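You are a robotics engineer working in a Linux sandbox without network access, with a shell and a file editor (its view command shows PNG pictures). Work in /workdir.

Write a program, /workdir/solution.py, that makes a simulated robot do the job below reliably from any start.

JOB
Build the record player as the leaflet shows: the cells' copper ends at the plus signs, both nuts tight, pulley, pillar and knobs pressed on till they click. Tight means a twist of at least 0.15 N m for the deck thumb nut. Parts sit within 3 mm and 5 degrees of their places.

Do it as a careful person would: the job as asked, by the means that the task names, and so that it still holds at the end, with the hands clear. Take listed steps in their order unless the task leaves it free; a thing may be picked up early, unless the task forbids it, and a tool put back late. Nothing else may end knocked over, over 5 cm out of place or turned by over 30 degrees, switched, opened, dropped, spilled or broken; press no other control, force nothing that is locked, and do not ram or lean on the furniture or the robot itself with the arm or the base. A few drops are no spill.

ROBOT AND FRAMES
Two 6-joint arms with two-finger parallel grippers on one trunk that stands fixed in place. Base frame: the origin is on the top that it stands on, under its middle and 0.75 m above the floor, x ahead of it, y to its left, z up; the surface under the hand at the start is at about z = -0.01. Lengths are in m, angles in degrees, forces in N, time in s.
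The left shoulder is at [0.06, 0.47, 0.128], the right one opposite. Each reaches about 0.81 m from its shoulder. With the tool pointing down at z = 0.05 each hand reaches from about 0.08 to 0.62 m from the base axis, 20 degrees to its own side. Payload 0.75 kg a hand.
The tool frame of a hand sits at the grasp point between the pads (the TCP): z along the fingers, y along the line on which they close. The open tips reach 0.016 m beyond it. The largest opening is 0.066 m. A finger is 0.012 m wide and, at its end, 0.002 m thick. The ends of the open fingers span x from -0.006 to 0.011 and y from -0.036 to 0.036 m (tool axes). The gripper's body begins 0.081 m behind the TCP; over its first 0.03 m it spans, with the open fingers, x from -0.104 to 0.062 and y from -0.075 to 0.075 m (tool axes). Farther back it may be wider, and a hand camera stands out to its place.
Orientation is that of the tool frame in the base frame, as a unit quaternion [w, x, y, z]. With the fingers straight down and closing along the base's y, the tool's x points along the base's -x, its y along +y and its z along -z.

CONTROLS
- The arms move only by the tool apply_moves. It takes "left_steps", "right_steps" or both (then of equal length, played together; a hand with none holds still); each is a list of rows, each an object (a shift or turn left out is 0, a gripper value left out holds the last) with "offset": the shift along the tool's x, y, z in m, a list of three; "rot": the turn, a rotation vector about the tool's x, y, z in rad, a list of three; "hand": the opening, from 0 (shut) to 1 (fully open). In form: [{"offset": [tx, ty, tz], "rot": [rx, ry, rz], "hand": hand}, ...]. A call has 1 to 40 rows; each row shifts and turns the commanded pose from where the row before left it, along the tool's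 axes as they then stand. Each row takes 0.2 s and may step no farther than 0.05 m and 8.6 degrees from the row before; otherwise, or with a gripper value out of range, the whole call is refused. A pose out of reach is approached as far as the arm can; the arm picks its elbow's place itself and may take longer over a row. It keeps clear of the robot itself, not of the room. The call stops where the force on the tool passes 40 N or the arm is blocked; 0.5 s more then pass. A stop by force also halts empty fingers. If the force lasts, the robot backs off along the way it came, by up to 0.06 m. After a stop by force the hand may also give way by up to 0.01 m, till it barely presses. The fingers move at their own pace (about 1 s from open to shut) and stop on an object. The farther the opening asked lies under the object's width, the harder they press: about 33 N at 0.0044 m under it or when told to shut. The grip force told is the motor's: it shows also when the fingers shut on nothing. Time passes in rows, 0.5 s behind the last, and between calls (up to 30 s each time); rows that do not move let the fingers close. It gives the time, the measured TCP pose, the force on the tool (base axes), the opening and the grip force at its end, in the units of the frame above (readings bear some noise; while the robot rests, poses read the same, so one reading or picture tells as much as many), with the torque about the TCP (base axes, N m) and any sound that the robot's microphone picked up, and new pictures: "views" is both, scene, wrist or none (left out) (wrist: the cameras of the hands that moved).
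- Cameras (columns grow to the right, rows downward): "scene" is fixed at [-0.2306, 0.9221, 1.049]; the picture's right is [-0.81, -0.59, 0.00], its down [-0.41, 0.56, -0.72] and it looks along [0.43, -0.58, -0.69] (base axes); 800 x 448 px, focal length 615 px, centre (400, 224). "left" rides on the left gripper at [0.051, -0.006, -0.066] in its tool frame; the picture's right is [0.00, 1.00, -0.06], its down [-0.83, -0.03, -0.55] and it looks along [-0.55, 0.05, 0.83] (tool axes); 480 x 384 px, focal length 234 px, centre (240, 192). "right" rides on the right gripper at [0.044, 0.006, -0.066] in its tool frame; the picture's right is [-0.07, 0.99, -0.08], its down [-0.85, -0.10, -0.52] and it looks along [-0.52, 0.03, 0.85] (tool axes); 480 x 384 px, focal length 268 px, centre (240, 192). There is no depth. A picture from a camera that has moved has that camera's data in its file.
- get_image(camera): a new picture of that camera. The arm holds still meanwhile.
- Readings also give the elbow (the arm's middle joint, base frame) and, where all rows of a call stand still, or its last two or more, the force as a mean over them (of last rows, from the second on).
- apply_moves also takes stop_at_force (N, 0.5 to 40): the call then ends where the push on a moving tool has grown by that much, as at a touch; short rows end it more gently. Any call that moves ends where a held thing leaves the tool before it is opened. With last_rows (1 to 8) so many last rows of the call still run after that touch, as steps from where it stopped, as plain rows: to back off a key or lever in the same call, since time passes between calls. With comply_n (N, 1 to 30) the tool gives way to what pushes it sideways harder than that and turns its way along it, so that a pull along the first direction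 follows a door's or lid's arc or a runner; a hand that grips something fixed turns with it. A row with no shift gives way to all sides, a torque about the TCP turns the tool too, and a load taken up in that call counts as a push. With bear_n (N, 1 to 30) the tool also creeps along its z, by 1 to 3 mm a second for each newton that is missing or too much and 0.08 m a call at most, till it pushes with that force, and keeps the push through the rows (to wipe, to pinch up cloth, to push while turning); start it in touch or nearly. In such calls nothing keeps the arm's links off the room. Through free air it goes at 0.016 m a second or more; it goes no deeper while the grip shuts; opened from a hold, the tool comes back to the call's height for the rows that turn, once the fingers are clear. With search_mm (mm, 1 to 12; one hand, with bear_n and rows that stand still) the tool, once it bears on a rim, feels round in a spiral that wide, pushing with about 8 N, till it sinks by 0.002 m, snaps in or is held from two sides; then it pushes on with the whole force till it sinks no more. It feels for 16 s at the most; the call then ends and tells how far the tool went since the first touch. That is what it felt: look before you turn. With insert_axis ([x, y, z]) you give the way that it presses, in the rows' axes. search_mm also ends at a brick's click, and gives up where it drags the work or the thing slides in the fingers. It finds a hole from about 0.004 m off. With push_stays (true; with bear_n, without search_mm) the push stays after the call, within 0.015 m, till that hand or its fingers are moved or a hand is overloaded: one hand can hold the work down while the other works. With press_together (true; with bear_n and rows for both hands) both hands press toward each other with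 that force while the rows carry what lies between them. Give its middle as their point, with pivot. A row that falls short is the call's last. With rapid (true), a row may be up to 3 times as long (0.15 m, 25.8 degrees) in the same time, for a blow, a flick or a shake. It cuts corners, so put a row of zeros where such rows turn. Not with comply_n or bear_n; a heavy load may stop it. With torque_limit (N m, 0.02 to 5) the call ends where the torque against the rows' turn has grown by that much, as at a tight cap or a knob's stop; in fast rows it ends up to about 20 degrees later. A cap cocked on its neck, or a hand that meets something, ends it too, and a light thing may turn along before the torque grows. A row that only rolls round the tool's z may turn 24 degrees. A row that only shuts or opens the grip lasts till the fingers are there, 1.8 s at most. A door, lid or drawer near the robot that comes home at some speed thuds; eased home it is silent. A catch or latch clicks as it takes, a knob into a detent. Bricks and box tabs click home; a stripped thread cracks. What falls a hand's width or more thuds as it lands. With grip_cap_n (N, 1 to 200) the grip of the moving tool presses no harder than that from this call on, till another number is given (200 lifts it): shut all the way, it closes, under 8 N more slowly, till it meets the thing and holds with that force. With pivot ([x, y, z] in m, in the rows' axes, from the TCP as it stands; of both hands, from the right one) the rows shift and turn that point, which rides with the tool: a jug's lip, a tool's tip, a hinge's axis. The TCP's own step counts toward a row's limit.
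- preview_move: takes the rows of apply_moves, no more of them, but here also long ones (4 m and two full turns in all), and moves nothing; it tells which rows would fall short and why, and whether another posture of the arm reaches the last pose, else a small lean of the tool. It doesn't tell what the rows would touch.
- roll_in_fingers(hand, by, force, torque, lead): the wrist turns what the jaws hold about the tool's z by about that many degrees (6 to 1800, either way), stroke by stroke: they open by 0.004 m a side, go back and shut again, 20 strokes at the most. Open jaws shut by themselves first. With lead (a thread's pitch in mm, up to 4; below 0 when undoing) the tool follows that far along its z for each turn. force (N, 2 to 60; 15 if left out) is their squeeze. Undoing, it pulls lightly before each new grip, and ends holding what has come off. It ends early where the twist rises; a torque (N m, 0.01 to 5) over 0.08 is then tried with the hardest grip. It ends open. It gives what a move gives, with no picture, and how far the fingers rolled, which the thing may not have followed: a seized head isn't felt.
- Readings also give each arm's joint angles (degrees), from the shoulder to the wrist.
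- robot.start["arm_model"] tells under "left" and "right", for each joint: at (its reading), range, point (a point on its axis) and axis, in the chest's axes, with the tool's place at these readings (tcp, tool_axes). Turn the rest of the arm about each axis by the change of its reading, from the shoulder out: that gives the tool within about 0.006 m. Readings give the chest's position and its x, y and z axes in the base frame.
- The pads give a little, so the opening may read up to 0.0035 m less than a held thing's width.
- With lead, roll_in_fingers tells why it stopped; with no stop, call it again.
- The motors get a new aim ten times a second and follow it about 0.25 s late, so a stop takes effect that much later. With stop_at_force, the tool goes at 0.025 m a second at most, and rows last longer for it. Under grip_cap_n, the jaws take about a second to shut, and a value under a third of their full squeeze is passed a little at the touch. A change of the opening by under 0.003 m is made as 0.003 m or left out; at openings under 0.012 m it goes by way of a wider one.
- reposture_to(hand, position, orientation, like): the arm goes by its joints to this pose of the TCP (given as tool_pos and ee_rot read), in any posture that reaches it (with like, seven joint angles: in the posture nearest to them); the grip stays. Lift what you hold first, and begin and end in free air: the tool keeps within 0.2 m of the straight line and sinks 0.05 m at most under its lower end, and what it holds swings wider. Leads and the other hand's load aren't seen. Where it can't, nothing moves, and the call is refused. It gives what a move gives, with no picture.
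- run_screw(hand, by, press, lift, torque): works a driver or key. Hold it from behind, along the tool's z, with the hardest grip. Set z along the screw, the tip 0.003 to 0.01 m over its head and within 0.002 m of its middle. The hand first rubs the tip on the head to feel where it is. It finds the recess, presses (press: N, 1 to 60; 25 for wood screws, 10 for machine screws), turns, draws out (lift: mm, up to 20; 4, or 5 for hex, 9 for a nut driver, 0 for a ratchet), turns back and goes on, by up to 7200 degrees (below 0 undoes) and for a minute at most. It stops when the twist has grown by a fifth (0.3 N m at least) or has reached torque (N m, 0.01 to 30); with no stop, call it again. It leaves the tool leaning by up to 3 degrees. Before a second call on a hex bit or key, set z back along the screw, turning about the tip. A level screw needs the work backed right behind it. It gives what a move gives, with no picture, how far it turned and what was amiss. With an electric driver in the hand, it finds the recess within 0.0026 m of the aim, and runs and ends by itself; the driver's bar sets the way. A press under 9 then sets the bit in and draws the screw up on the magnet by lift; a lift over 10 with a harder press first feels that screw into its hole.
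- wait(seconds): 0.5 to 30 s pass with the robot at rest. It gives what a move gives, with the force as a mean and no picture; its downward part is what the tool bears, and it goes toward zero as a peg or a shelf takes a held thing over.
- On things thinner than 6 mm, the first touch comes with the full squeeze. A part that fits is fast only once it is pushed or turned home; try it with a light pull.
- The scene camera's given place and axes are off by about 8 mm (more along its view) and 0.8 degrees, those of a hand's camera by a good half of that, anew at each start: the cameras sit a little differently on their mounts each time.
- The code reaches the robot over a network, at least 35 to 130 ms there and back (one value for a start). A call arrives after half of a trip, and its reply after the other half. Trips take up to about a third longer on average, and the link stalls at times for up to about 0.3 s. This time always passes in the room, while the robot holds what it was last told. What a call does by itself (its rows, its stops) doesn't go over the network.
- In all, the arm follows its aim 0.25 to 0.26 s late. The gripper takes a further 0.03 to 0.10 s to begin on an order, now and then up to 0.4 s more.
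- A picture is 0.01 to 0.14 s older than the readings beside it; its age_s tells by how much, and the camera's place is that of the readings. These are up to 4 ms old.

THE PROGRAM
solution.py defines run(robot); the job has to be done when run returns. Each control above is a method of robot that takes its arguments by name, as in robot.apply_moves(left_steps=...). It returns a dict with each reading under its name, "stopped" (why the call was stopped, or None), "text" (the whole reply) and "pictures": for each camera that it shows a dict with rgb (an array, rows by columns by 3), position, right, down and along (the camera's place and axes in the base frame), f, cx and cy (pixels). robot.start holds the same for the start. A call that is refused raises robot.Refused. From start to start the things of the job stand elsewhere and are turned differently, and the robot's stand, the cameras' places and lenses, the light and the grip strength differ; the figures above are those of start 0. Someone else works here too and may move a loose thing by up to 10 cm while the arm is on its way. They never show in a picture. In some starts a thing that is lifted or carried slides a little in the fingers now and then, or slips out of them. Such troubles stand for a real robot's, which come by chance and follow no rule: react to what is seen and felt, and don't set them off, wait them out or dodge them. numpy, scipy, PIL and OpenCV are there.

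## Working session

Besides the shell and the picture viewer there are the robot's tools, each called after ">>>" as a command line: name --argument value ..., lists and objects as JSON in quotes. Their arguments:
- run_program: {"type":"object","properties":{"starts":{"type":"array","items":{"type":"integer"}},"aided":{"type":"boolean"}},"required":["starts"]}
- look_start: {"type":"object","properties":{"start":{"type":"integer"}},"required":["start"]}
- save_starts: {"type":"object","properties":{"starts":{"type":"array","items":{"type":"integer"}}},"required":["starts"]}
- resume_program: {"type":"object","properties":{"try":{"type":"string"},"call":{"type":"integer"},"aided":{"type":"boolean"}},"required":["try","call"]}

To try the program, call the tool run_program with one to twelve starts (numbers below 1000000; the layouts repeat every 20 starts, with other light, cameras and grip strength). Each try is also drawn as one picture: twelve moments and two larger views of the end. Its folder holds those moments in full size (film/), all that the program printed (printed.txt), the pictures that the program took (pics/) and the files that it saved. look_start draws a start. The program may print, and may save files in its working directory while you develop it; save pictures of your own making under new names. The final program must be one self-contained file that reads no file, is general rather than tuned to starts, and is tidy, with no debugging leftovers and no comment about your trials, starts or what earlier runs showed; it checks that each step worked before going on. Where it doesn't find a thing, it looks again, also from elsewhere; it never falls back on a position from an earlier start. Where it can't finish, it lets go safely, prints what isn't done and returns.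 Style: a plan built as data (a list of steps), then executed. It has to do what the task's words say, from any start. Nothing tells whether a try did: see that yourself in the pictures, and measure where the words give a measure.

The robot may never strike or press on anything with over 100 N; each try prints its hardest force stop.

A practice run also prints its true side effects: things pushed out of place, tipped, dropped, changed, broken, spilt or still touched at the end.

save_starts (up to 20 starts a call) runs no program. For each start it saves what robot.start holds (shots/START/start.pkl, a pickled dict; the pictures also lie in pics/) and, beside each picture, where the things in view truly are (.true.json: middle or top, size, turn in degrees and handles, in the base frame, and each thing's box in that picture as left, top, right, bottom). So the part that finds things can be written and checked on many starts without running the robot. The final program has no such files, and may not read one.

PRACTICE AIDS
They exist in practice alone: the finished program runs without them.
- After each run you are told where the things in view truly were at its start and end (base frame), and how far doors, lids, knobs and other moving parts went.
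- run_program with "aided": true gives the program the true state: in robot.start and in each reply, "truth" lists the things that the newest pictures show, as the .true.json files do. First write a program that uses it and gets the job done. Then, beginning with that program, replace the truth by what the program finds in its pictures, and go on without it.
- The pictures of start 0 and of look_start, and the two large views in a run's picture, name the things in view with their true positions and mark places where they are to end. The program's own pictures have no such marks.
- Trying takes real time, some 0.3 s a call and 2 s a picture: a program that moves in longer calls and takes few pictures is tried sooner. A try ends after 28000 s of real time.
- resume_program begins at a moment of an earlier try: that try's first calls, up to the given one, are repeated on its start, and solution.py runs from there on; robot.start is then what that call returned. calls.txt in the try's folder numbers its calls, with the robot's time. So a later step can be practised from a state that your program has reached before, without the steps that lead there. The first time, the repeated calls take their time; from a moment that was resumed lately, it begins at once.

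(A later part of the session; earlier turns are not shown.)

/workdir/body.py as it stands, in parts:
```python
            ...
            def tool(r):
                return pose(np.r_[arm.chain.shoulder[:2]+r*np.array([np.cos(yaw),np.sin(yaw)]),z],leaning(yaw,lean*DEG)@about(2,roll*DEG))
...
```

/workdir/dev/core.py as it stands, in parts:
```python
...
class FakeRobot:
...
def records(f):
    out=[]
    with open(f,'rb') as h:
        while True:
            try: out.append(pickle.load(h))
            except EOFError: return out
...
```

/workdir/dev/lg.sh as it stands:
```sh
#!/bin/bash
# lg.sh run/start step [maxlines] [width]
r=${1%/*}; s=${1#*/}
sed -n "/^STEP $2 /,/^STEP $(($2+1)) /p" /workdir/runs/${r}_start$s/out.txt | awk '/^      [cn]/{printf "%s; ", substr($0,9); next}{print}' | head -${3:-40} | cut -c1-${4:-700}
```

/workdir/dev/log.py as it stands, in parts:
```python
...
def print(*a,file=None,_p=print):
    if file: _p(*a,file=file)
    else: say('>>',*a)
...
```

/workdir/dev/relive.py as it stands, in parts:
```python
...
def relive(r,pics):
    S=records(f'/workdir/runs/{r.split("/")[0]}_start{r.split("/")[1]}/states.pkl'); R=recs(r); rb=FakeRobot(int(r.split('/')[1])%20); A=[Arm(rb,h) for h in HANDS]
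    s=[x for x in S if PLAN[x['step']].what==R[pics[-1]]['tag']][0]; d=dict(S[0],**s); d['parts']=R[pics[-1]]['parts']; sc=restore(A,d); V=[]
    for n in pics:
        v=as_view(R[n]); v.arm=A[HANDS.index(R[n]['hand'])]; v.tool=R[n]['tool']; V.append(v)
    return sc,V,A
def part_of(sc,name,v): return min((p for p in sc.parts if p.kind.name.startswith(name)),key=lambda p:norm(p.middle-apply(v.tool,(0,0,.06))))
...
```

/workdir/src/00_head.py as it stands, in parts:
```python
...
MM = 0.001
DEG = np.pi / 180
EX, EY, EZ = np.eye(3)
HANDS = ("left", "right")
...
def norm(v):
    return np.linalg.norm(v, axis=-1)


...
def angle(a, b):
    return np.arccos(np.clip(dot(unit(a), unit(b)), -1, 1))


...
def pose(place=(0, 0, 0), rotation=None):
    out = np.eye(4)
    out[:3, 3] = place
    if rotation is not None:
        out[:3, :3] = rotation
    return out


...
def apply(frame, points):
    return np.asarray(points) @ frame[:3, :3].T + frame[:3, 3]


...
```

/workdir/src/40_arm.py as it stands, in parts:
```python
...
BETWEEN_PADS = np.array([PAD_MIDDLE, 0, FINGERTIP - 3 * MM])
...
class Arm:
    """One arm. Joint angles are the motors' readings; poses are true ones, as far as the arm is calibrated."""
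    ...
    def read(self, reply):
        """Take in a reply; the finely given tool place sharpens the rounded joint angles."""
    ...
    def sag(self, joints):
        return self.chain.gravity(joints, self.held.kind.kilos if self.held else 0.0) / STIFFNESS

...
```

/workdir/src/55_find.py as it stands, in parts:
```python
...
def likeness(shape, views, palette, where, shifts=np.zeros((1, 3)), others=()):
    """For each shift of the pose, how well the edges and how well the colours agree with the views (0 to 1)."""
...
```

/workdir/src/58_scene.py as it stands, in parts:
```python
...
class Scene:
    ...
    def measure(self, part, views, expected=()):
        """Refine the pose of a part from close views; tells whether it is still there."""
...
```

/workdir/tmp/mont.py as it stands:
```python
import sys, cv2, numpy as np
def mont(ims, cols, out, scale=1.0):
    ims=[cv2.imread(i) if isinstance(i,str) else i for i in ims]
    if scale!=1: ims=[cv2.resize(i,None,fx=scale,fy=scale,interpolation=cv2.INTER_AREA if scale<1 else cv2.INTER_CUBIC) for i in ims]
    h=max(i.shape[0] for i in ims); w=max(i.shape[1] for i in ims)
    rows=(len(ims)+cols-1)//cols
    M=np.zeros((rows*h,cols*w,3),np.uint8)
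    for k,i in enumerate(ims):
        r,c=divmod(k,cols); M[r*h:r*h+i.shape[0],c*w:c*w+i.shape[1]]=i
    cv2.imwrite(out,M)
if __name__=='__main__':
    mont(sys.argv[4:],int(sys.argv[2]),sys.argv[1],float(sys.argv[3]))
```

View /workdir/tmp/a.png

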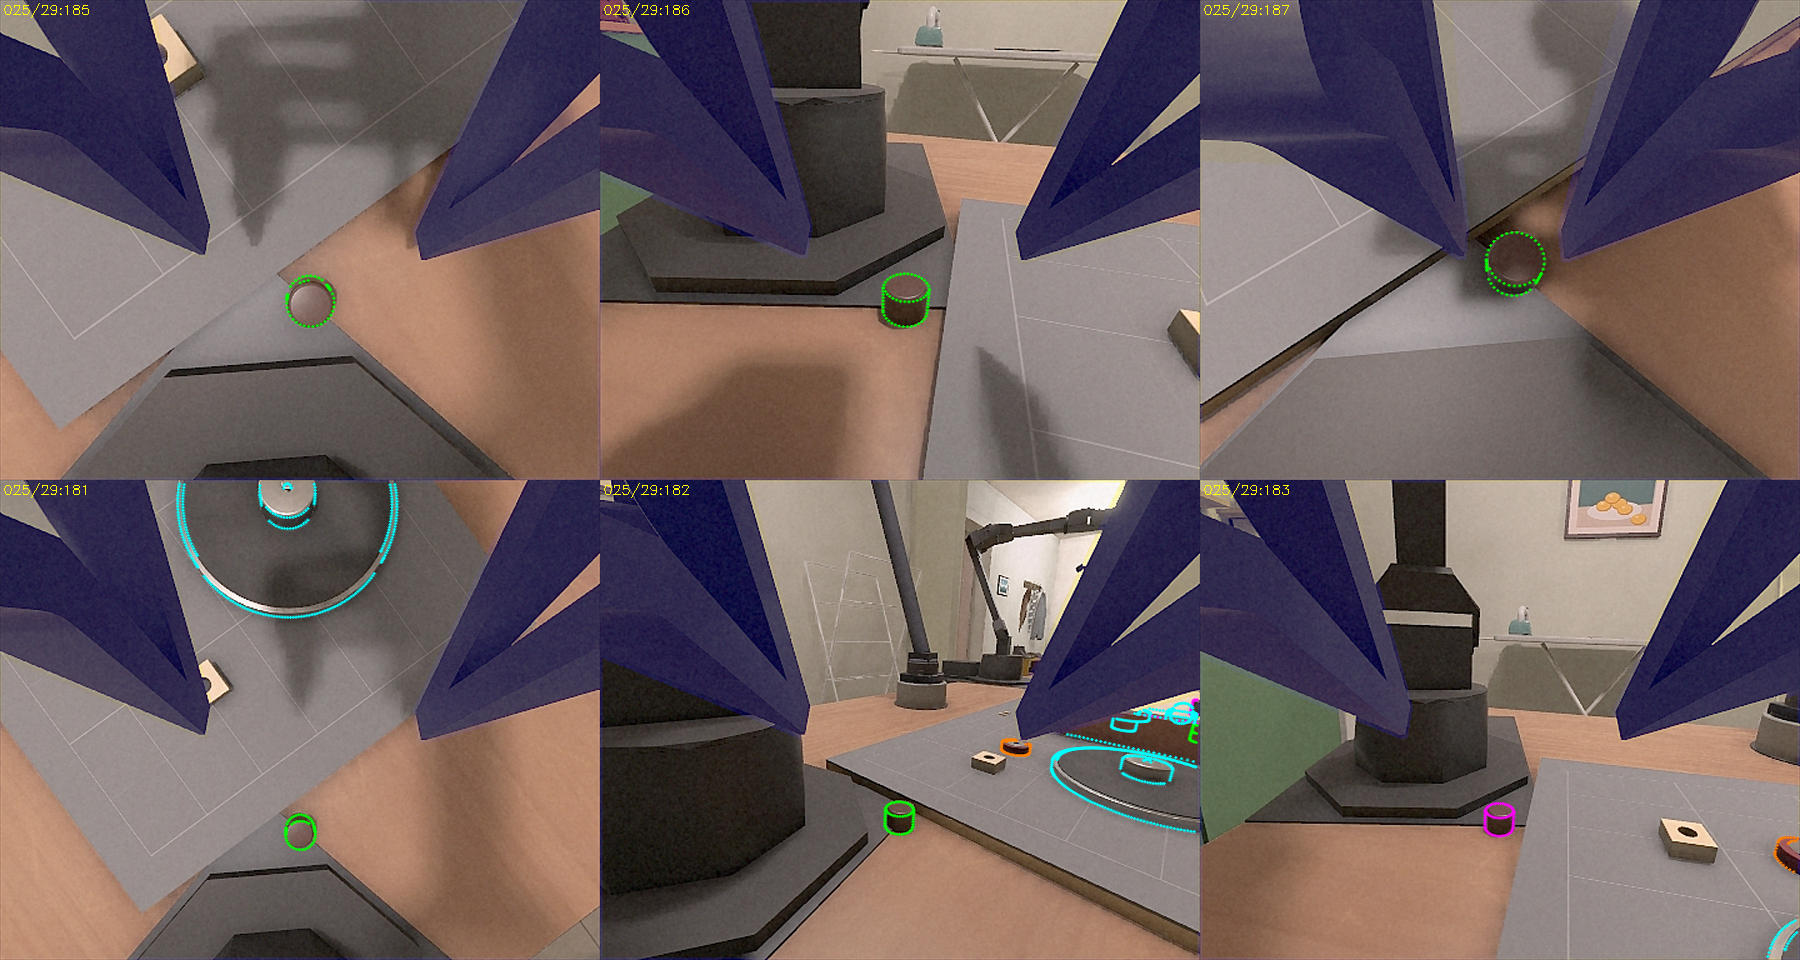

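```bash
cd /workdir && python3 - <<'E'
exec(open('/workdir/dev/core.py').read())
M=records('/workdir/runs/025_start29/moves.pkl')
rb=FakeRobot(9); A={h:Arm(rb,h) for h in HANDS}
for i in range(855,866):
    n,q0,a0,aims,q,F,T,o,s,k=M[i]; a=A[n]; t=a.chain.tool(q); aim=aims[-1] if len(aims) else a0
    r=norm((t[:3,3]-a.chain.shoulder)[:2])
    cam=(t@a.mount)[:3,3]
    print(i,len(aims),np.round(q/DEG,1),np.round((aim-q)/DEG,1),'r %.0f z %.0f'%(r*1000,t[2,3]*1000),'cam r %.0f z %.0f'%(norm((cam-a.chain.shoulder)[:2])*1000,cam[2]*1000),F,T,o)
E
```

```text
855 25 [  17.4   -5.2  134.7    6.8   82.9 -166.7] [-0.3 -0.5 -0.1  0.1  0.3 -0.1] r 159 z 74 cam r 234 z 106 [2.4 1.7 0.6] [-0.08 -0.02 -0.05] 0.0656
856 40 [ 33.  -22.1 151.   -1.1  62.6  -6.8] [-0.6  0.1  0.1  0.  -0.2 -0.6] r 136 z 44 cam r 103 z 123 [ 1.66 -0.75  3.07] [-0.04  0.1   0.08] 0.0305
857 5 [ 32.3 -19.  152.5  -0.9  58.   -7.7] [-0.4  0.   0.2 -0.1 -0.2 -0.4] r 137 z 29 cam r 104 z 107 [0.  2.3 3.7] [-0.08  0.03 -0.06] 0.0305
858 3 [ 32.2 -17.6 152.9  -0.9  56.3  -7.8] [-0.1 -0.   0.3 -0.3 -0.4 -0.3] r 137 z 23 cam r 105 z 102 [1.2 0.7 2.5] [-0.05  0.05  0.03] 0.0305
859 3 [ 32.2 -17.2 153.1  -1.1  55.8  -6.5] [ 0.1  0.5  0.5 -0.1 -1.1 -1.6] r 137 z 21 cam r 104 z 100 [ 1.3 -1.4  6.8] [0.09 0.13 0.06] 0.0305
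860 3 [ 32.4 -17.2 153.1  -1.2  55.9  -6. ] [-0.1  0.7  0.7  0.2 -1.6 -2.1] r 136 z 21 cam r 104 z 100 [-0.2 -4.9 16. ] [ 0.29  0.22 -0.04] 0.03
861 3 [ 32.1 -17.1 153.1  -0.9  55.9  -6.4] [-0.1  0.9  0.9 -0.1 -2.1 -1.7] r 136 z 21 cam r 104 z 100 [-2.6 -3.8 21.6] [0.29 0.23 0.04] 0.0302
862 3 [ 32.1 -17.1 153.1  -1.   55.8  -6.2] [ 0.3  1.1  1.  -0.1 -2.4 -1.8] r 136 z 21 cam r 104 z 100 [ 0.  -4.5 28.5] [ 0.48  0.44 -0.06] 0.0302
863 3 [ 32.2 -17.1 153.1  -1.1  55.8  -6.2] [ 0.2  1.4  1.1  0.  -2.8 -1.8] r 136 z 21 cam r 104 z 100 [-4.3 -7.7 36.3] [ 0.6   0.47 -0.05] 0.03
864 3 [ 32.3 -17.1 153.1  -1.1  55.8  -6.1] [ 0.2  1.6  1.3  0.1 -3.2 -1.8] r 136 z 21 cam r 104 z 100 [-1.4 -1.8  5.7] [ 0.25  0.05 -0.06] 0.0302
865 24 [60.4 27.5 54.2 -9.9 89.4 40. ] [ 0.4 -0.5 -1.4 -0.4  0.1  0.5] r 520 z 216 cam r 472 z 274 [-2.9 -5.5 -2.1] [-0.11 -0.01  0.03] 0.0656
```

```bash
cd /workdir && grep -l "nut is not where" runs/025_*/out.txt; cat dev/nutlog.py; python3 dev/nutlog.py 025/22 6 | cut -c1-200 | head -40
```

```text
runs/025_start21/out.txt
runs/025_start26/out.txt
runs/025_start32/out.txt
import sys,re
r,step=sys.argv[1].split('/'),sys.argv[2]; want=list(map(int,sys.argv[3:]))
L=open(f'/workdir/runs/{r[0]}_start{r[1]}/out.txt').read().split(f'STEP {step} ')[1].split('STEP')[0].splitlines(); cur=[]; k=0
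for l in L:
    m=re.match(r' +n roll (\S+) twist (\S+) \[(.*?)\] w(\S+) \S+ \[(.*)\]',l)
    if m: cur.append((float(m[1]),float(m[2]),[float(x) for x in m[3].split()],float(m[4]),[float(x) for x in m[5].split()]))
    elif l.startswith('    follow'): print(l.strip()[:28],'; quick roll %.0f tw %.2f'%cur[0][:2] if cur else ''); cur=[]
    elif l.startswith('  tighten'):
        print('  #%d'%k,l.strip())
        if k in want:
            p0=cur[0][4]; print('     ',' | '.join('%.0f %s F%.0f,%.0f w%.1f d%.1f,%.1f'%(c[0],('%.2f'%c[1])[1:],c[2][0],c[2][1],c[3],c[4][0]-p0[0],c[4][1]-p0[1]) for c in cur[::max(1,len(cur)//18)]))
        k+=1; cur=[]
    elif l.startswith(('  truth','>>')): print(l[:110])
follow [0.3 -0.0 0.4] 0.66 p 
follow [0.3 -0.5 0.0] 0.80 p 
  truth nut [-122.6 80.4 62.0] tilt 0 yaw 11.0 case [0.424, -0.003] -89.0
  truth nut [123.6 -81.4 56.9] tilt 0 yaw 46.0 case [0.424, -0.003] -89.0
follow [0.7 -0.2 0.1] 0.64 p 
follow [-0.3 0.0 -0.0] 0.60  
follow [-0.2 -0.3 0.0] 0.57  ; quick roll 159 tw 0.11
follow [-0.5 -0.2 0.0] 0.59  ; quick roll 160 tw 0.12
follow [0.1 0.2 0.0] 0.61 pi ; quick roll 160 tw 0.06
  #0 tighten 0.10 idle 0.12 after 324 deg x -1.1 w 23.5
follow [-0.1 0.1 -0.0] 0.58  
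  #1 tighten 0.12 idle 0.12 after 320 deg x -0.4 w 23.5
follow [-0.0 -0.3 -0.0] 0.60 
  #2 tighten 0.09 idle 0.12 after 79 deg x 0.7 w 23.5
follow [-0.2 -0.0 0.0] 0.56  
  #3 tighten 0.27 idle 0.12 after 172 deg x -0.3 w 23.3
>> Done: second nut tight
```

```bash
cd /workdir && for s in 21 26 32; do echo == $s; python3 dev/nutlog.py 025/$s 6 | cut -c1-120 | grep -v "^follow.*quick" | head -24; done;  python3 dev/nutlog.py 025/32 6 0 1 | grep " | " | cut -c1-900
```

```text
== 21
follow [-0.1 -0.2 0.0] 0.77  
follow [-0.3 0.5 0.1] 0.70 p 
  truth nut [121.4 -81.5 56.7] tilt 0 yaw -146.0 case [0.356, -0.004] -102.0
  truth nut [-122.5 81.3 64.0] tilt 0 yaw 11.0 case [0.356, -0.004] -102.0
follow [-0.2 0.3 0.1] 0.59 p 
follow [0.1 -0.2 0.0] 0.58 p 
  #0 tighten 0.04 idle 0.12 after 267 deg x 0.5 w 22.1
follow [-0.1 0.1 -0.0] 0.60  
  #1 tighten 0.04 idle 0.12 after 291 deg x 1.1 w 22.2
follow [-0.1 0.5 0.0] 0.60 p 
  #2 tighten 0.02 idle 0.12 after 195 deg x 1.2 w 22.6
follow [-0.3 0.2 -0.0] 0.55  
  #3 tighten 0.07 idle 0.12 after 315 deg x 1.1 w 22.2
follow [-0.4 0.4 -0.0] 0.53  
  #4 tighten 0.03 idle 0.12 after 178 deg x -3.5 w 22.4
>> second nut tight: the nut is not where it was; looking again
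  truth nut [122.1 -81.9 56.7] tilt 0 yaw -144.0 case [0.353, -0.001] -100.0
  truth nut [-121.3 83.1 58.8] tilt 0 yaw 67.0 case [0.353, -0.001] -100.0
follow [-0.4 0.1 0.1] 0.64 p 
follow [0.1 -0.7 -0.0] 0.49  
  #5 tighten 0.03 idle 0.12 after 322 deg x -0.5 w 22.2
follow [0.1 -0.4 -0.0] 0.56  
  #6 tighten 0.05 idle 0.12 after 322 deg x -0.5 w 22.2
follow [0.1 -0.5 -0.0] 0.51  
== 26
follow [0.0 -0.3 0.2] 0.75 p 
follow [0.2 -0.0 -0.0] 0.74  
  truth nut [122.4 -82.0 57.3] tilt 0 yaw -26.0 case [0.426, -0.029] -80.0
  truth nut [-122.4 82.0 64.8] tilt 0 yaw -14.0 case [0.426, -0.029] -80.0
follow [-0.4 -0.3 0.0] 0.59  
follow [0.1 0.4 0.0] 0.62 pi 
  #0 tighten 0.05 idle 0.09 after 124 deg x -3.2 w 22.3
>> second nut tight: the nut is not where it was; looking again
  truth nut [122.2 -83.5 57.3] tilt 0 yaw -24.0 case [0.423, -0.027] -78.0
  truth nut [-121.2 83.3 59.4] tilt 0 yaw 129.0 case [0.423, -0.027] -78.0
follow [0.2 -0.3 -0.1] 0.65  
follow [0.3 -0.2 -0.0] 0.61  
  #1 tighten 0.00 idle 0.12 after 111 deg x -3.1 w 22.0
follow [-0.9 0.7 -0.0] 0.59  
  #2 tighten 0.03 idle 0.12 after 118 deg x -3.1 w 22.0
>> second nut tight: the nut is not where it was; looking again
>> second nut tight: the nut is lost; looking again
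  truth nut [121.7 -81.5 57.3] tilt 0 yaw -23.0 case [0.42, -0.026] -77.0
  truth nut [-121.5 82.5 59.4] tilt 0 yaw -134.0 case [0.42, -0.026] -77.0
follow [-0.3 0.1 -0.2] 0.59  
follow [0.1 0.0 -0.0] 0.60 p 
  #3 tighten 0.05 idle 0.12 after 322 deg x 0.5 w 21.8
follow [-0.1 0.1 -0.0] 0.66  
  #4 tighten 0.06 idle 0.12 after 321 deg x 2.2 w 22.0
== 32
follow [0.2 -0.1 0.4] 0.62 p 
follow [-0.2 -0.1 0.2] 0.76  
  truth nut [122.1 -83.0 57.4] tilt 0 yaw 98.0 case [0.416, 0.002] -92.0
  truth nut [-121.0 83.0 62.8] tilt 0 yaw 8.0 case [0.416, 0.002] -92.0
follow [0.1 0.3 0.1] 0.64 pi 
follow [0.3 -0.4 -0.0] 0.65  
  #0 tighten 0.08 idle 0.12 after 302 deg x 0.2 w 21.8
follow [-0.1 -0.2 -0.0] 0.64 
  #1 tighten 0.07 idle 0.12 after 322 deg x -2.6 w 21.8
follow [0.5 -0.7 0.0] 0.58 p 
>> second nut tight: the nut is not where it was; looking again
  truth nut [121.7 -83.0 57.4] tilt 0 yaw 99.0 case [0.414, 0.003] -91.0
  truth nut [-121.7 83.0 60.6] tilt 0 yaw 161.0 case [0.414, 0.003] -91.0
follow [0.4 -0.2 -0.0] 0.62  
  #2 tighten 0.05 idle 0.12 after 255 deg x -0.0 w 21.8
follow [-0.0 0.2 -0.0] 0.56  
  #3 tighten 0.29 idle 0.12 after 167 deg x -1.4 w 21.8
>> Done: second nut tight
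      -142 0.09 F-6,5 w22.1 d0.0,0.0 | -136 .14 F-9,8 w22.1 d0.0,0.0 | -121 .09 F4,-4 w22.1 d0.1,-0.1 | -103 .12 F2,0 w22.1 d-0.2,-0.1 | -85 .11 F-8,6 w22.1 d-0.2,-0.2 | -67 .10 F3,-4 w22.1 d-0.4,0.0 | -49 .12 F-1,-0 w21.8 d-0.5,-0.1 | -31 .12 F-2,0 w21.8 d-0.4,-0.2 | -13 .14 F-2,2 w21.8 d-0.3,0.0 | 5 .14 F6,-4 w21.8 d-0.5,0.1 | 23 .14 F2,-1 w22.1 d-0.5,0.0 | 41 .17 F2,-1 w22.1 d-0.5,0.1 | 59 .12 F1,-1 w22.1 d-0.4,0.1 | 77 .10 F0,-1 w22.1 d-0.3,0.2 | 95 .18 F7,-4 w22.1 d-0.4,0.3 | 113 .19 F-0,-1 w21.8 d-0.3,0.3 | 131 .16 F-6,5 w21.8 d0.0,0.3 | 149 .12 F-7,5 w21.8 d-0.1,0.3 | 160 .14 F-10,8 w21.8 d0.1,0.6
      -158 .16 F10,-7 w22.4 d0.0,0.0 | -151 .14 F10,-7 w22.4 d-0.2,-0.2 | -133 .14 F1,-1 w22.4 d-0.8,-0.5 | -115 .16 F4,-2 w22.4 d-1.5,-0.6 | -97 .14 F-4,3 w22.4 d-1.3,-1.1 | -79 .12 F-6,5 w22.1 d-1.8,-0.8 | -60 .12 F-3,2 w22.1 d-1.5,-0.9 | -43 .11 F5,-2 w22.1 d-0.4,-1.4 | -25 .15 F4,-3 w22.1 d-0.4,-0.6 | -7 .14 F1,-2 w22.1 d-0.2,0.0 | 12 .10 F3,-1 w22.1 d0.2,0.5 | 29 .14 F3,-1 w22.1 d0.7,0.9 | 47 .13 F12,-9 w22.1 d1.1,1.3 | 65 .11 F8,-6 w22.1 d1.0,1.4 | 83 .15 F3,-0 w22.1 d1.4,1.5 | 101 .13 F7,-5 w21.8 d1.2,1.6 | 119 .14 F11,-8 w21.8 d1.1,1.5 | 137 .13 F2,-1 w21.8 d1.2,1.1 | 156 .18 F4,-1 w21.8 d1.3,0.1
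```

```bash
cd /workdir && python3 dev/nutlog.py 025/26 6 0 1 2 | grep " | " | cut -c1-800; python3 - <<'E'
exec(open('/workdir/dev/core.py').read())
M=records('/workdir/runs/025_start26/moves.pkl')
rb=FakeRobot(6); A={h:Arm(rb,h) for h in HANDS}
idx=[i for i,m in enumerate(M) if m[0]=='left' and len(m[3])==1 and .021<m[7]<.024]
i0=idx[0]
for i in list(range(i0-6,i0+2))+list(range(i0+4,i0+28,3)):
    n,q0,a0,aims,q,F,T,o,s,k=M[i]; a=A[n]; aim=aims[-1] if len(aims) else a0
    print(i,len(aims),np.round(q/DEG,1),np.round((aim+a.sag(q)-q)/DEG,2),np.round((a.chain.tool(aim+a.sag(q))-a.chain.tool(q))[:3,3]/MM,1),np.round(apply(a.chain.tool(q),BETWEEN_PADS)/MM,1),o)
E
```

```text
      -157 .08 F4,-3 w22.3 d0.0,0.0 | -155 .10 F4,-2 w22.3 d0.0,0.0 | -152 .12 F4,-3 w22.3 d0.0,-0.3 | -150 .11 F3,-3 w22.3 d0.1,-0.2 | -144 .07 F2,-2 w22.3 d0.2,-0.1 | -138 .12 F4,-3 w22.3 d0.6,-0.1 | -132 .05 F4,-3 w22.3 d0.7,-0.1 | -126 .12 F5,-3 w22.3 d0.8,-0.2 | -120 .08 F13,-9 w22.3 d0.9,-0.2 | -114 .11 F14,-10 w22.3 d1.1,-0.1 | -108 .12 F2,-2 w22.3 d1.2,-0.3 | -102 .11 F10,-8 w22.3 d0.4,0.0 | -96 .13 F7,-6 w22.3 d0.6,0.0 | -90 .11 F2,-1 w22.3 d0.4,0.0 | -84 .12 F4,-3 w22.3 d0.2,0.0 | -78 .15 F3,-2 w22.3 d0.0,0.0 | -72 .10 F5,-3 w22.3 d-0.3,-0.1 | -66 .12 F3,-3 w22.3 d-0.9,-0.1 | -60 .13 F-6,5 w22.3 d-2.0,0.3 | -54 .14 F3,-2 w22.3 d-2.0,0.3 | -48 .07 F11,-9 w22.3 d-1.6,0.2 | -42 .12 F3,-3 w22.3 d-1.8,0.1 | -36 .14 F1,-1 w22.3 d-2.3,-0.2
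      -114 0.13 F2,-2 w22.0 d0.0,0.0 | -113 .09 F8,-7 w22.0 d0.0,0.0 | -110 .07 F9,-7 w22.0 d-0.1,0.1 | -108 .09 F8,-6 w22.0 d-0.1,0.1 | -105 .11 F0,1 w22.0 d-0.2,0.1 | -100 .07 F-4,4 w22.0 d-0.4,-0.1 | -93 .07 F-5,4 w22.0 d-0.6,-0.1 | -88 .12 F-7,4 w22.0 d-0.7,0.0 | -81 .09 F-4,2 w22.0 d-0.9,0.2 | -75 .10 F-3,1 w22.0 d-0.9,0.2 | -70 .11 F-4,3 w22.0 d-1.0,0.3 | -64 .12 F-10,8 w22.0 d-1.0,0.5 | -58 .09 F-10,9 w22.0 d-1.1,0.7 | -51 .08 F-3,2 w22.0 d-1.2,0.7 | -46 .09 F1,-2 w22.0 d-1.2,0.8 | -40 .11 F3,-4 w22.0 d-1.3,1.0 | -33 .11 F6,-3 w22.0 d-1.3,1.2 | -27 .09 F1,-1 w22.0 d-1.2,1.3 | -22 .13 F-2,2 w22.0 d-1.1,1.4 | -16 .10 F3,-2 w22.0 d-1.2,1.6 | -10 .09 F1,-2 w22.0 d-1.2,1.7 | -3 .09 F2,-2 w22.0 d-1.2,1.8
      -158 .08 F7,-6 w22.1 d0.0,0.0 | -156 .08 F8,-7 w22.1 d0.0,0.1 | -153 .15 F8,-8 w22.1 d0.1,0.1 | -150 .10 F8,-8 w22.1 d-0.1,-0.1 | -144 .14 F3,-3 w22.1 d0.1,-0.1 | -138 .11 F4,-5 w22.1 d0.2,-0.2 | -132 .07 F0,-1 w22.1 d0.1,0.0 | -126 .09 F6,-7 w22.1 d-0.2,0.2 | -120 .11 F-1,0 w22.1 d-0.1,0.3 | -114 .10 F-1,-0 w22.0 d-0.1,0.3 | -109 .12 F-5,2 w22.0 d-0.3,0.4 | -102 .16 F-2,-1 w22.0 d-0.5,0.2 | -96 .10 F-2,0 w22.0 d-0.5,0.2 | -90 .10 F-2,-1 w22.0 d-0.6,0.4 | -84 .13 F-1,0 w22.0 d-0.6,0.4 | -79 .11 F-3,1 w22.0 d-0.5,0.2 | -72 .11 F-5,2 w22.1 d-0.8,0.4 | -67 .08 F-12,10 w22.0 d-2.5,1.1 | -61 .13 F-8,6 w22.0 d-2.6,1.0 | -54 .10 F-8,6 w22.0 d-2.8,0.9 | -48 .13 F-5,3 w22.0 d-2.8,0.8 | -42 .12 F-7,5 w22.0 d-2.7,0.9
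637 16 [ -40.1   45.6   46.5   -2.3   87.1 -159.8] [-0.26 -0.81  0.36 -0.2  -0.11 -0.45] [-2.4 -2.2  6. ] [483.6 100.   72.3] 0.0332
638 3 [ -40.2   45.6   47.3   -2.3   87.  -160.2] [-0.15  0.89  0.   -0.29  0.11 -0.17] [-2.5 -1.  -8.6] [481.2 101.8  67.5] 0.0332
639 3 [ -40.1   46.    46.5   -2.5   87.7 -159.5] [-0.17  0.58 -0.07 -0.06 -0.37  0.12] [-0.4 -2.1 -5.3] [480.9 101.4  67.9] 0.0332
640 3 [ -40.1   46.    45.7   -2.5   88.4 -160.3] [-0.19 -1.01  0.52  0.01 -0.82 -0.07] [ 0.  -2.5  7.1] [481.7 100.9  72.4] 0.0332
641 3 [ -40.1   45.9   46.2   -2.5   88.  -159.5] [-0.19 -0.97  0.89  0.01 -0.32  0.13] [-2.3 -0.4  4.7] [481.1 101.3  70.4] 0.0332
642 0 [ -40.1   45.9   46.2   -2.4   88.4 -159.5] [-0.22 -0.97  0.9  -0.1  -0.73  0.13] [-1.7 -1.8  4.7] [480.4 102.8  70.4] 0.0223
643 1 [ -40.1   45.9   46.2   -2.3   88.4 -157.4] [-0.2  -0.97  0.91 -0.16 -0.73  0.53] [-1.7 -1.9  4.6] [480.5 102.9  70.4] 0.0223
644 1 [ -40.1   45.9   46.2   -2.3   88.4 -154.6] [-0.22 -0.96  0.89 -0.13 -0.68  0.23] [-1.8 -1.9  4.6] [480.6 102.8  70.4] 0.0223
647 1 [ -40.    45.9   46.2   -2.2   88.2 -143.8] [-0.27 -0.97  0.9  -0.06 -0.66  0.42] [-2.1 -1.9  4.7] [480.8 102.9  70.4] 0.0223
650 1 [ -40.    45.9   46.2   -2.1   87.9 -125.9] [-0.34 -0.96  0.94  0.01 -0.54  0.51] [-2.8 -1.9  4.4] [481.4 102.8  70.5] 0.0223
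653 1 [ -40.    45.7   46.6   -1.9   87.1 -107.6] [-0.35 -0.75  0.54 -0.07 -0.03  0.2 ] [-3.4 -1.9  4.4] [481.9 102.8  70.4] 0.0223
656 1 [-40.   45.7  46.7  -1.8  87.  -89.6] [-0.31 -0.74  0.51 -0.11 -0.17  0.19] [-2.8 -2.1  4.5] [481.2 103.1  70.2] 0.0223
659 1 [-40.1  45.7  46.7  -1.8  86.8 -71.7] [-0.24 -0.72  0.53 -0.17 -0.26  0.29] [-2.3 -1.9  4.3] [480.6 103.   70.3] 0.0223
662 1 [-40.1  45.6  46.8  -2.   86.8 -53.7] [-0.19 -0.66  0.43 -0.08 -0.52  0.3 ] [-0.8 -2.1  4.2] [479.  103.3  70.3] 0.0223
665 1 [-40.2  45.6  46.8  -2.2  86.4 -35.7] [-0.12 -0.62  0.39 -0.1  -0.4   0.31] [-0.7 -1.4  4. ] [478.9 102.8  70.4] 0.0223
668 7 [ -40.4   45.    47.5   -1.6   86.4 -160.1] [-0.26 -1.07  0.81 -0.06 -0.68 -0.59] [-1.7 -2.1  6.1] [482.6 100.2  71.9] 0.0332
```

```bash
cd /workdir && cat dev/ed.py dev/relive.py && grep -n "measure motor" runs/025_start{34,29}/out.txt; bash dev/lg.sh 025/31 6 60 170
```

```text
def sub(f,a,b):
    s=open(f).read(); assert s.count(a)==1,(f,a,s.count(a)); open(f,'w').write(s.replace(a,b))
def cut(f,a,b,new):
    s=open(f).read(); i=s.index(a); j=s.index(b,i) if b else len(s); open(f,'w').write(s[:i]+new+s[j:])
exec(open('/workdir/dev/core.py').read()); exec(open('/workdir/dev/harness.py').read())
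import functools
@functools.cache
def recs(r): return records(f'/workdir/runs/{r.split("/")[0]}_start{r.split("/")[1]}/views.pkl')
def relive(r,pics):
    S=records(f'/workdir/runs/{r.split("/")[0]}_start{r.split("/")[1]}/states.pkl'); R=recs(r); rb=FakeRobot(int(r.split('/')[1])%20); A=[Arm(rb,h) for h in HANDS]
    s=[x for x in S if PLAN[x['step']].what==R[pics[-1]]['tag']][0]; d=dict(S[0],**s); d['parts']=R[pics[-1]]['parts']; sc=restore(A,d); V=[]
    for n in pics:
        v=as_view(R[n]); v.arm=A[HANDS.index(R[n]['hand'])]; v.tool=R[n]['tool']; V.append(v)
    return sc,V,A
def part_of(sc,name,v): return min((p for p in sc.parts if p.kind.name.startswith(name)),key=lambda p:norm(p.middle-apply(v.tool,(0,0,.06))))
def surveyed(r):
    sc,_,A=relive(r,(36,)); V=[]
    for R in recs(r)[:36]:
        v=as_view(R); v.arm=a=A[HANDS.index(R['hand'])]; v.tool=a.tool_at(R['joints']); v.pose=v.tool@a.mount; V.append(v)
    return sc,V,A
runs/025_start34/out.txt:22:  measure motor  0.44 moved [0.2 -0.6 0.5] tilt 0 pic 44
runs/025_start34/out.txt:43:  measure motor FAILED 0.17 moved [0.0 0.0 0.0] tilt 0 pic 49
runs/025_start34/out.txt:46:  measure motor  0.39 moved [-0.4 -0.5 0.5] tilt 0 pic 55
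runs/025_start29/out.txt:27:  measure motor  0.46 moved [0.3 -0.7 0.6] tilt 0 pic 48
runs/025_start29/out.txt:52:  measure motor  0.32 moved [0.2 0.8 -0.7] tilt 0 pic 53
STEP 6 second nut tight call 519 t 813.8 real 1463
  measure nut  0.70 moved [0.6 -0.2 0.3] tilt 0 pic 95
    follow [0.1 -0.2 0.4] 0.78 pic 96
  picked right lean 0 off [-0.3 -0.0 -1.1] w 23.5/24.4 30N
  put down at [213.1 33.0 3.1] tilt 0
   TEXT stopped in row 6 (right hand): the held thing left the tool
>> second nut tight: stopped in row 6 (right hand): the held thing left the tool; the commanded pose is now the measured one; looking again
  measure deck  0.68 moved [0.1 0.2 0.1] tilt 0 pic 98
  measure nut FAILED 0.05 moved [0.0 0.0 0.0] tilt 1 pic 100
  find_again nut True moved [-1.0 -20.4 -12.8] pic 104
  measure nut  0.55 moved [0.4 -0.0 0.5] tilt 0 pic 106
    follow [-0.1 0.1 0.3] 0.67 pic 107
  picked right lean 0 off [-0.3 0.0 -0.4] w 23.1/24.4 30N
  put down at [213.1 33.0 3.1] tilt 0
    grip moved [0.0 -0.1 -0.0] [-0.1 -0.0 -0.0] pic 108
  measure nut  0.76 moved [0.1 0.0 -0.6] tilt 0 pic 110
    follow [0.1 -0.1 0.4] 0.69 pic 111
  picked left lean 0 off [-1.4 0.0 -0.3] w 22.8/24.4 30N
    grip moved [0.5 -0.0 -0.1] [-0.1 -0.1 -0.0] pic 112
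    sight deck 0.72 [-0.0 -0.4 -0.4]
    grip moved [0.1 0.0 -0.0] [-0.0 -0.1 -0.0] pic 113
    sight deck 0.99 [-0.3 0.2 0.0]
[0.6 -0.3 3.5] 0 -2; [0.5 -0.9 -0.8] 0 4; [0.4 -1.1 -3.0] 0 3; [1.0 -1.2 -3.6] 0 -2; [1.0 -1.8 -4.7] +2 1;   IN pecks 1 at [1.0 -1.8 -4.7] lean 0
[1.1 -1.5 -6.2] 0 7; [1.0 -1.4 -6.4] 0 9;   bore 7.0  went 1.8 left 9.5 F 9
[1.0 -1.3 -6.4] 0 4;     sight deck 0.83 [-0.2 -0.1 1.1]
  measure nut  0.73 moved [-0.5 0.2 1.3] tilt 0 pic 115
  rise 5.8
  truth nut [-122.8 81.8 63.5] tilt 0 yaw -78.0 case [0.409, 0.043] -96.0
  truth nut [121.8 -81.9 57.3] tilt 0 yaw 159.0 case [0.409, 0.043] -96.0
    follow [0.2 -0.6 -0.1] 0.67 pic 116
    follow [0.8 0.1 -0.1] 0.54 pic 117
roll 159.5 twist 0.12 [12.4 -8.1 1.2] w22.8 30N [493.9 159.7 64.2];     follow [0.0 -0.0 -0.0] 0.53 pic 118
roll 159.5 twist 0.12 [10.5 -7.6 1.3] w22.8 30N [493.6 159.7 64.4];     follow [-0.6 -0.1 -0.0] 0.56 pic 119
roll 159.9 twist 0.10 [2.9 -1.3 -3.9] w23.5 31N [493.7 159.9 62.3];     follow [0.4 0.4 -0.0] 0.56 pic 120
roll 159.7 twist 0.11 [9.7 -6.5 2.3] w22.8 30N [493.2 160.2 62.7];     follow [-0.8 0.3 -0.0] 0.54 pic 121
roll -158.4 twist 0.07 [2.2 -0.9 0.5] w23.1 30N [492.8 159.8 61.4]; roll -156.0 twist 0.15 [8.5 -5.9 -0.5] w23.1 30N [493.0 159.7 61.6]; roll -153.4 twist 0.09 [8.2 -6.1 
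    follow [-0.7 0.9 -0.0] 0.55 pic 122
roll -158.2 twist 0.10 [4.0 -4.8 0.4] w23.5 30N [492.2 160.1 60.8]; roll -155.5 twist 0.09 [4.7 -4.5 -0.5] w23.5 30N [492.1 160.1 61.0]; roll -153.1 twist 0.14 [4.6 -4.5 
    follow [-1.8 0.9 0.1] 0.58 pic 123
roll -157.4 twist 0.13 [-6.2 7.4 -0.1] w22.8 30N [490.2 161.2 60.2]; roll -154.7 twist 0.13 [-5.7 4.2 0.4] w22.8 30N [490.2 161.2 60.2]; roll -152.5 twist 0.12 [-5.6 4.1 
    follow [-0.3 -0.1 -0.0] 0.56 pic 124
roll -158.8 twist 0.29 [1.2 -0.2 1.5] w23.1 30N [490.7 161.1 58.6]; roll -156.4 twist 0.34 [-0.3 0.4 1.6] w23.1 30N [490.6 161.1 58.6]; roll -153.9 twist 0.36 [0.9 -0.1 2
  measure deck  0.66 moved [-1.5 1.0 -0.8] tilt 0 pic 126
>> Done: second nut tight
STEP 7 pillar pressed in call 825 t 1278.1 real 2701
```

```bash
cd /workdir && python3 dev/show.py 4 420 025/34:48:motor 025/34:49:motor 025/34:54:motor 025/34:55:motor && python3 - <<'E'
exec(open('/workdir/dev/relive.py').read())
_r=rating
def rating(kind, shape, views, palette, fit, others, seen_before):
    r=_r(kind, shape, views, palette, fit, others, seen_before)
    print('%.2f sup %.2f col %.2f'%(r,fit.support,likeness(shape, views, palette, fit.pose, others=others)[1][0]),np.round(fit.pose[:3,3]*1000,1),round(angle(fit.pose[:3,2],EZ)/DEG)); return r
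sc,V,A=relive('025/34',(48,49)); p=part_of(sc,'motor',V[0]); sc.measure(p,V)
E
```

```text
0.05 sup 0.51 col 0.02 [371.7 -37.9  16.4] 0
0.02 sup 0.51 col 0.00 [371.5 -38.1  16.8] 0
0.06 sup 0.25 col 0.06 [361.9 -25.4  32.1] 90
0.01 sup 0.19 col 0.00 [381.4 -34.6  41.5] 90
0.06 sup 0.58 col 0.02 [372.1 -39.7  16.3] 4
0.09 sup 0.58 col 0.03 [372.1 -39.7  16.2] 4
0.20 sup 0.38 col 0.29 [361.6 -37.6  20.3] 27
0.19 sup 0.39 col 0.24 [366.7 -42.2  19.6] 20
```

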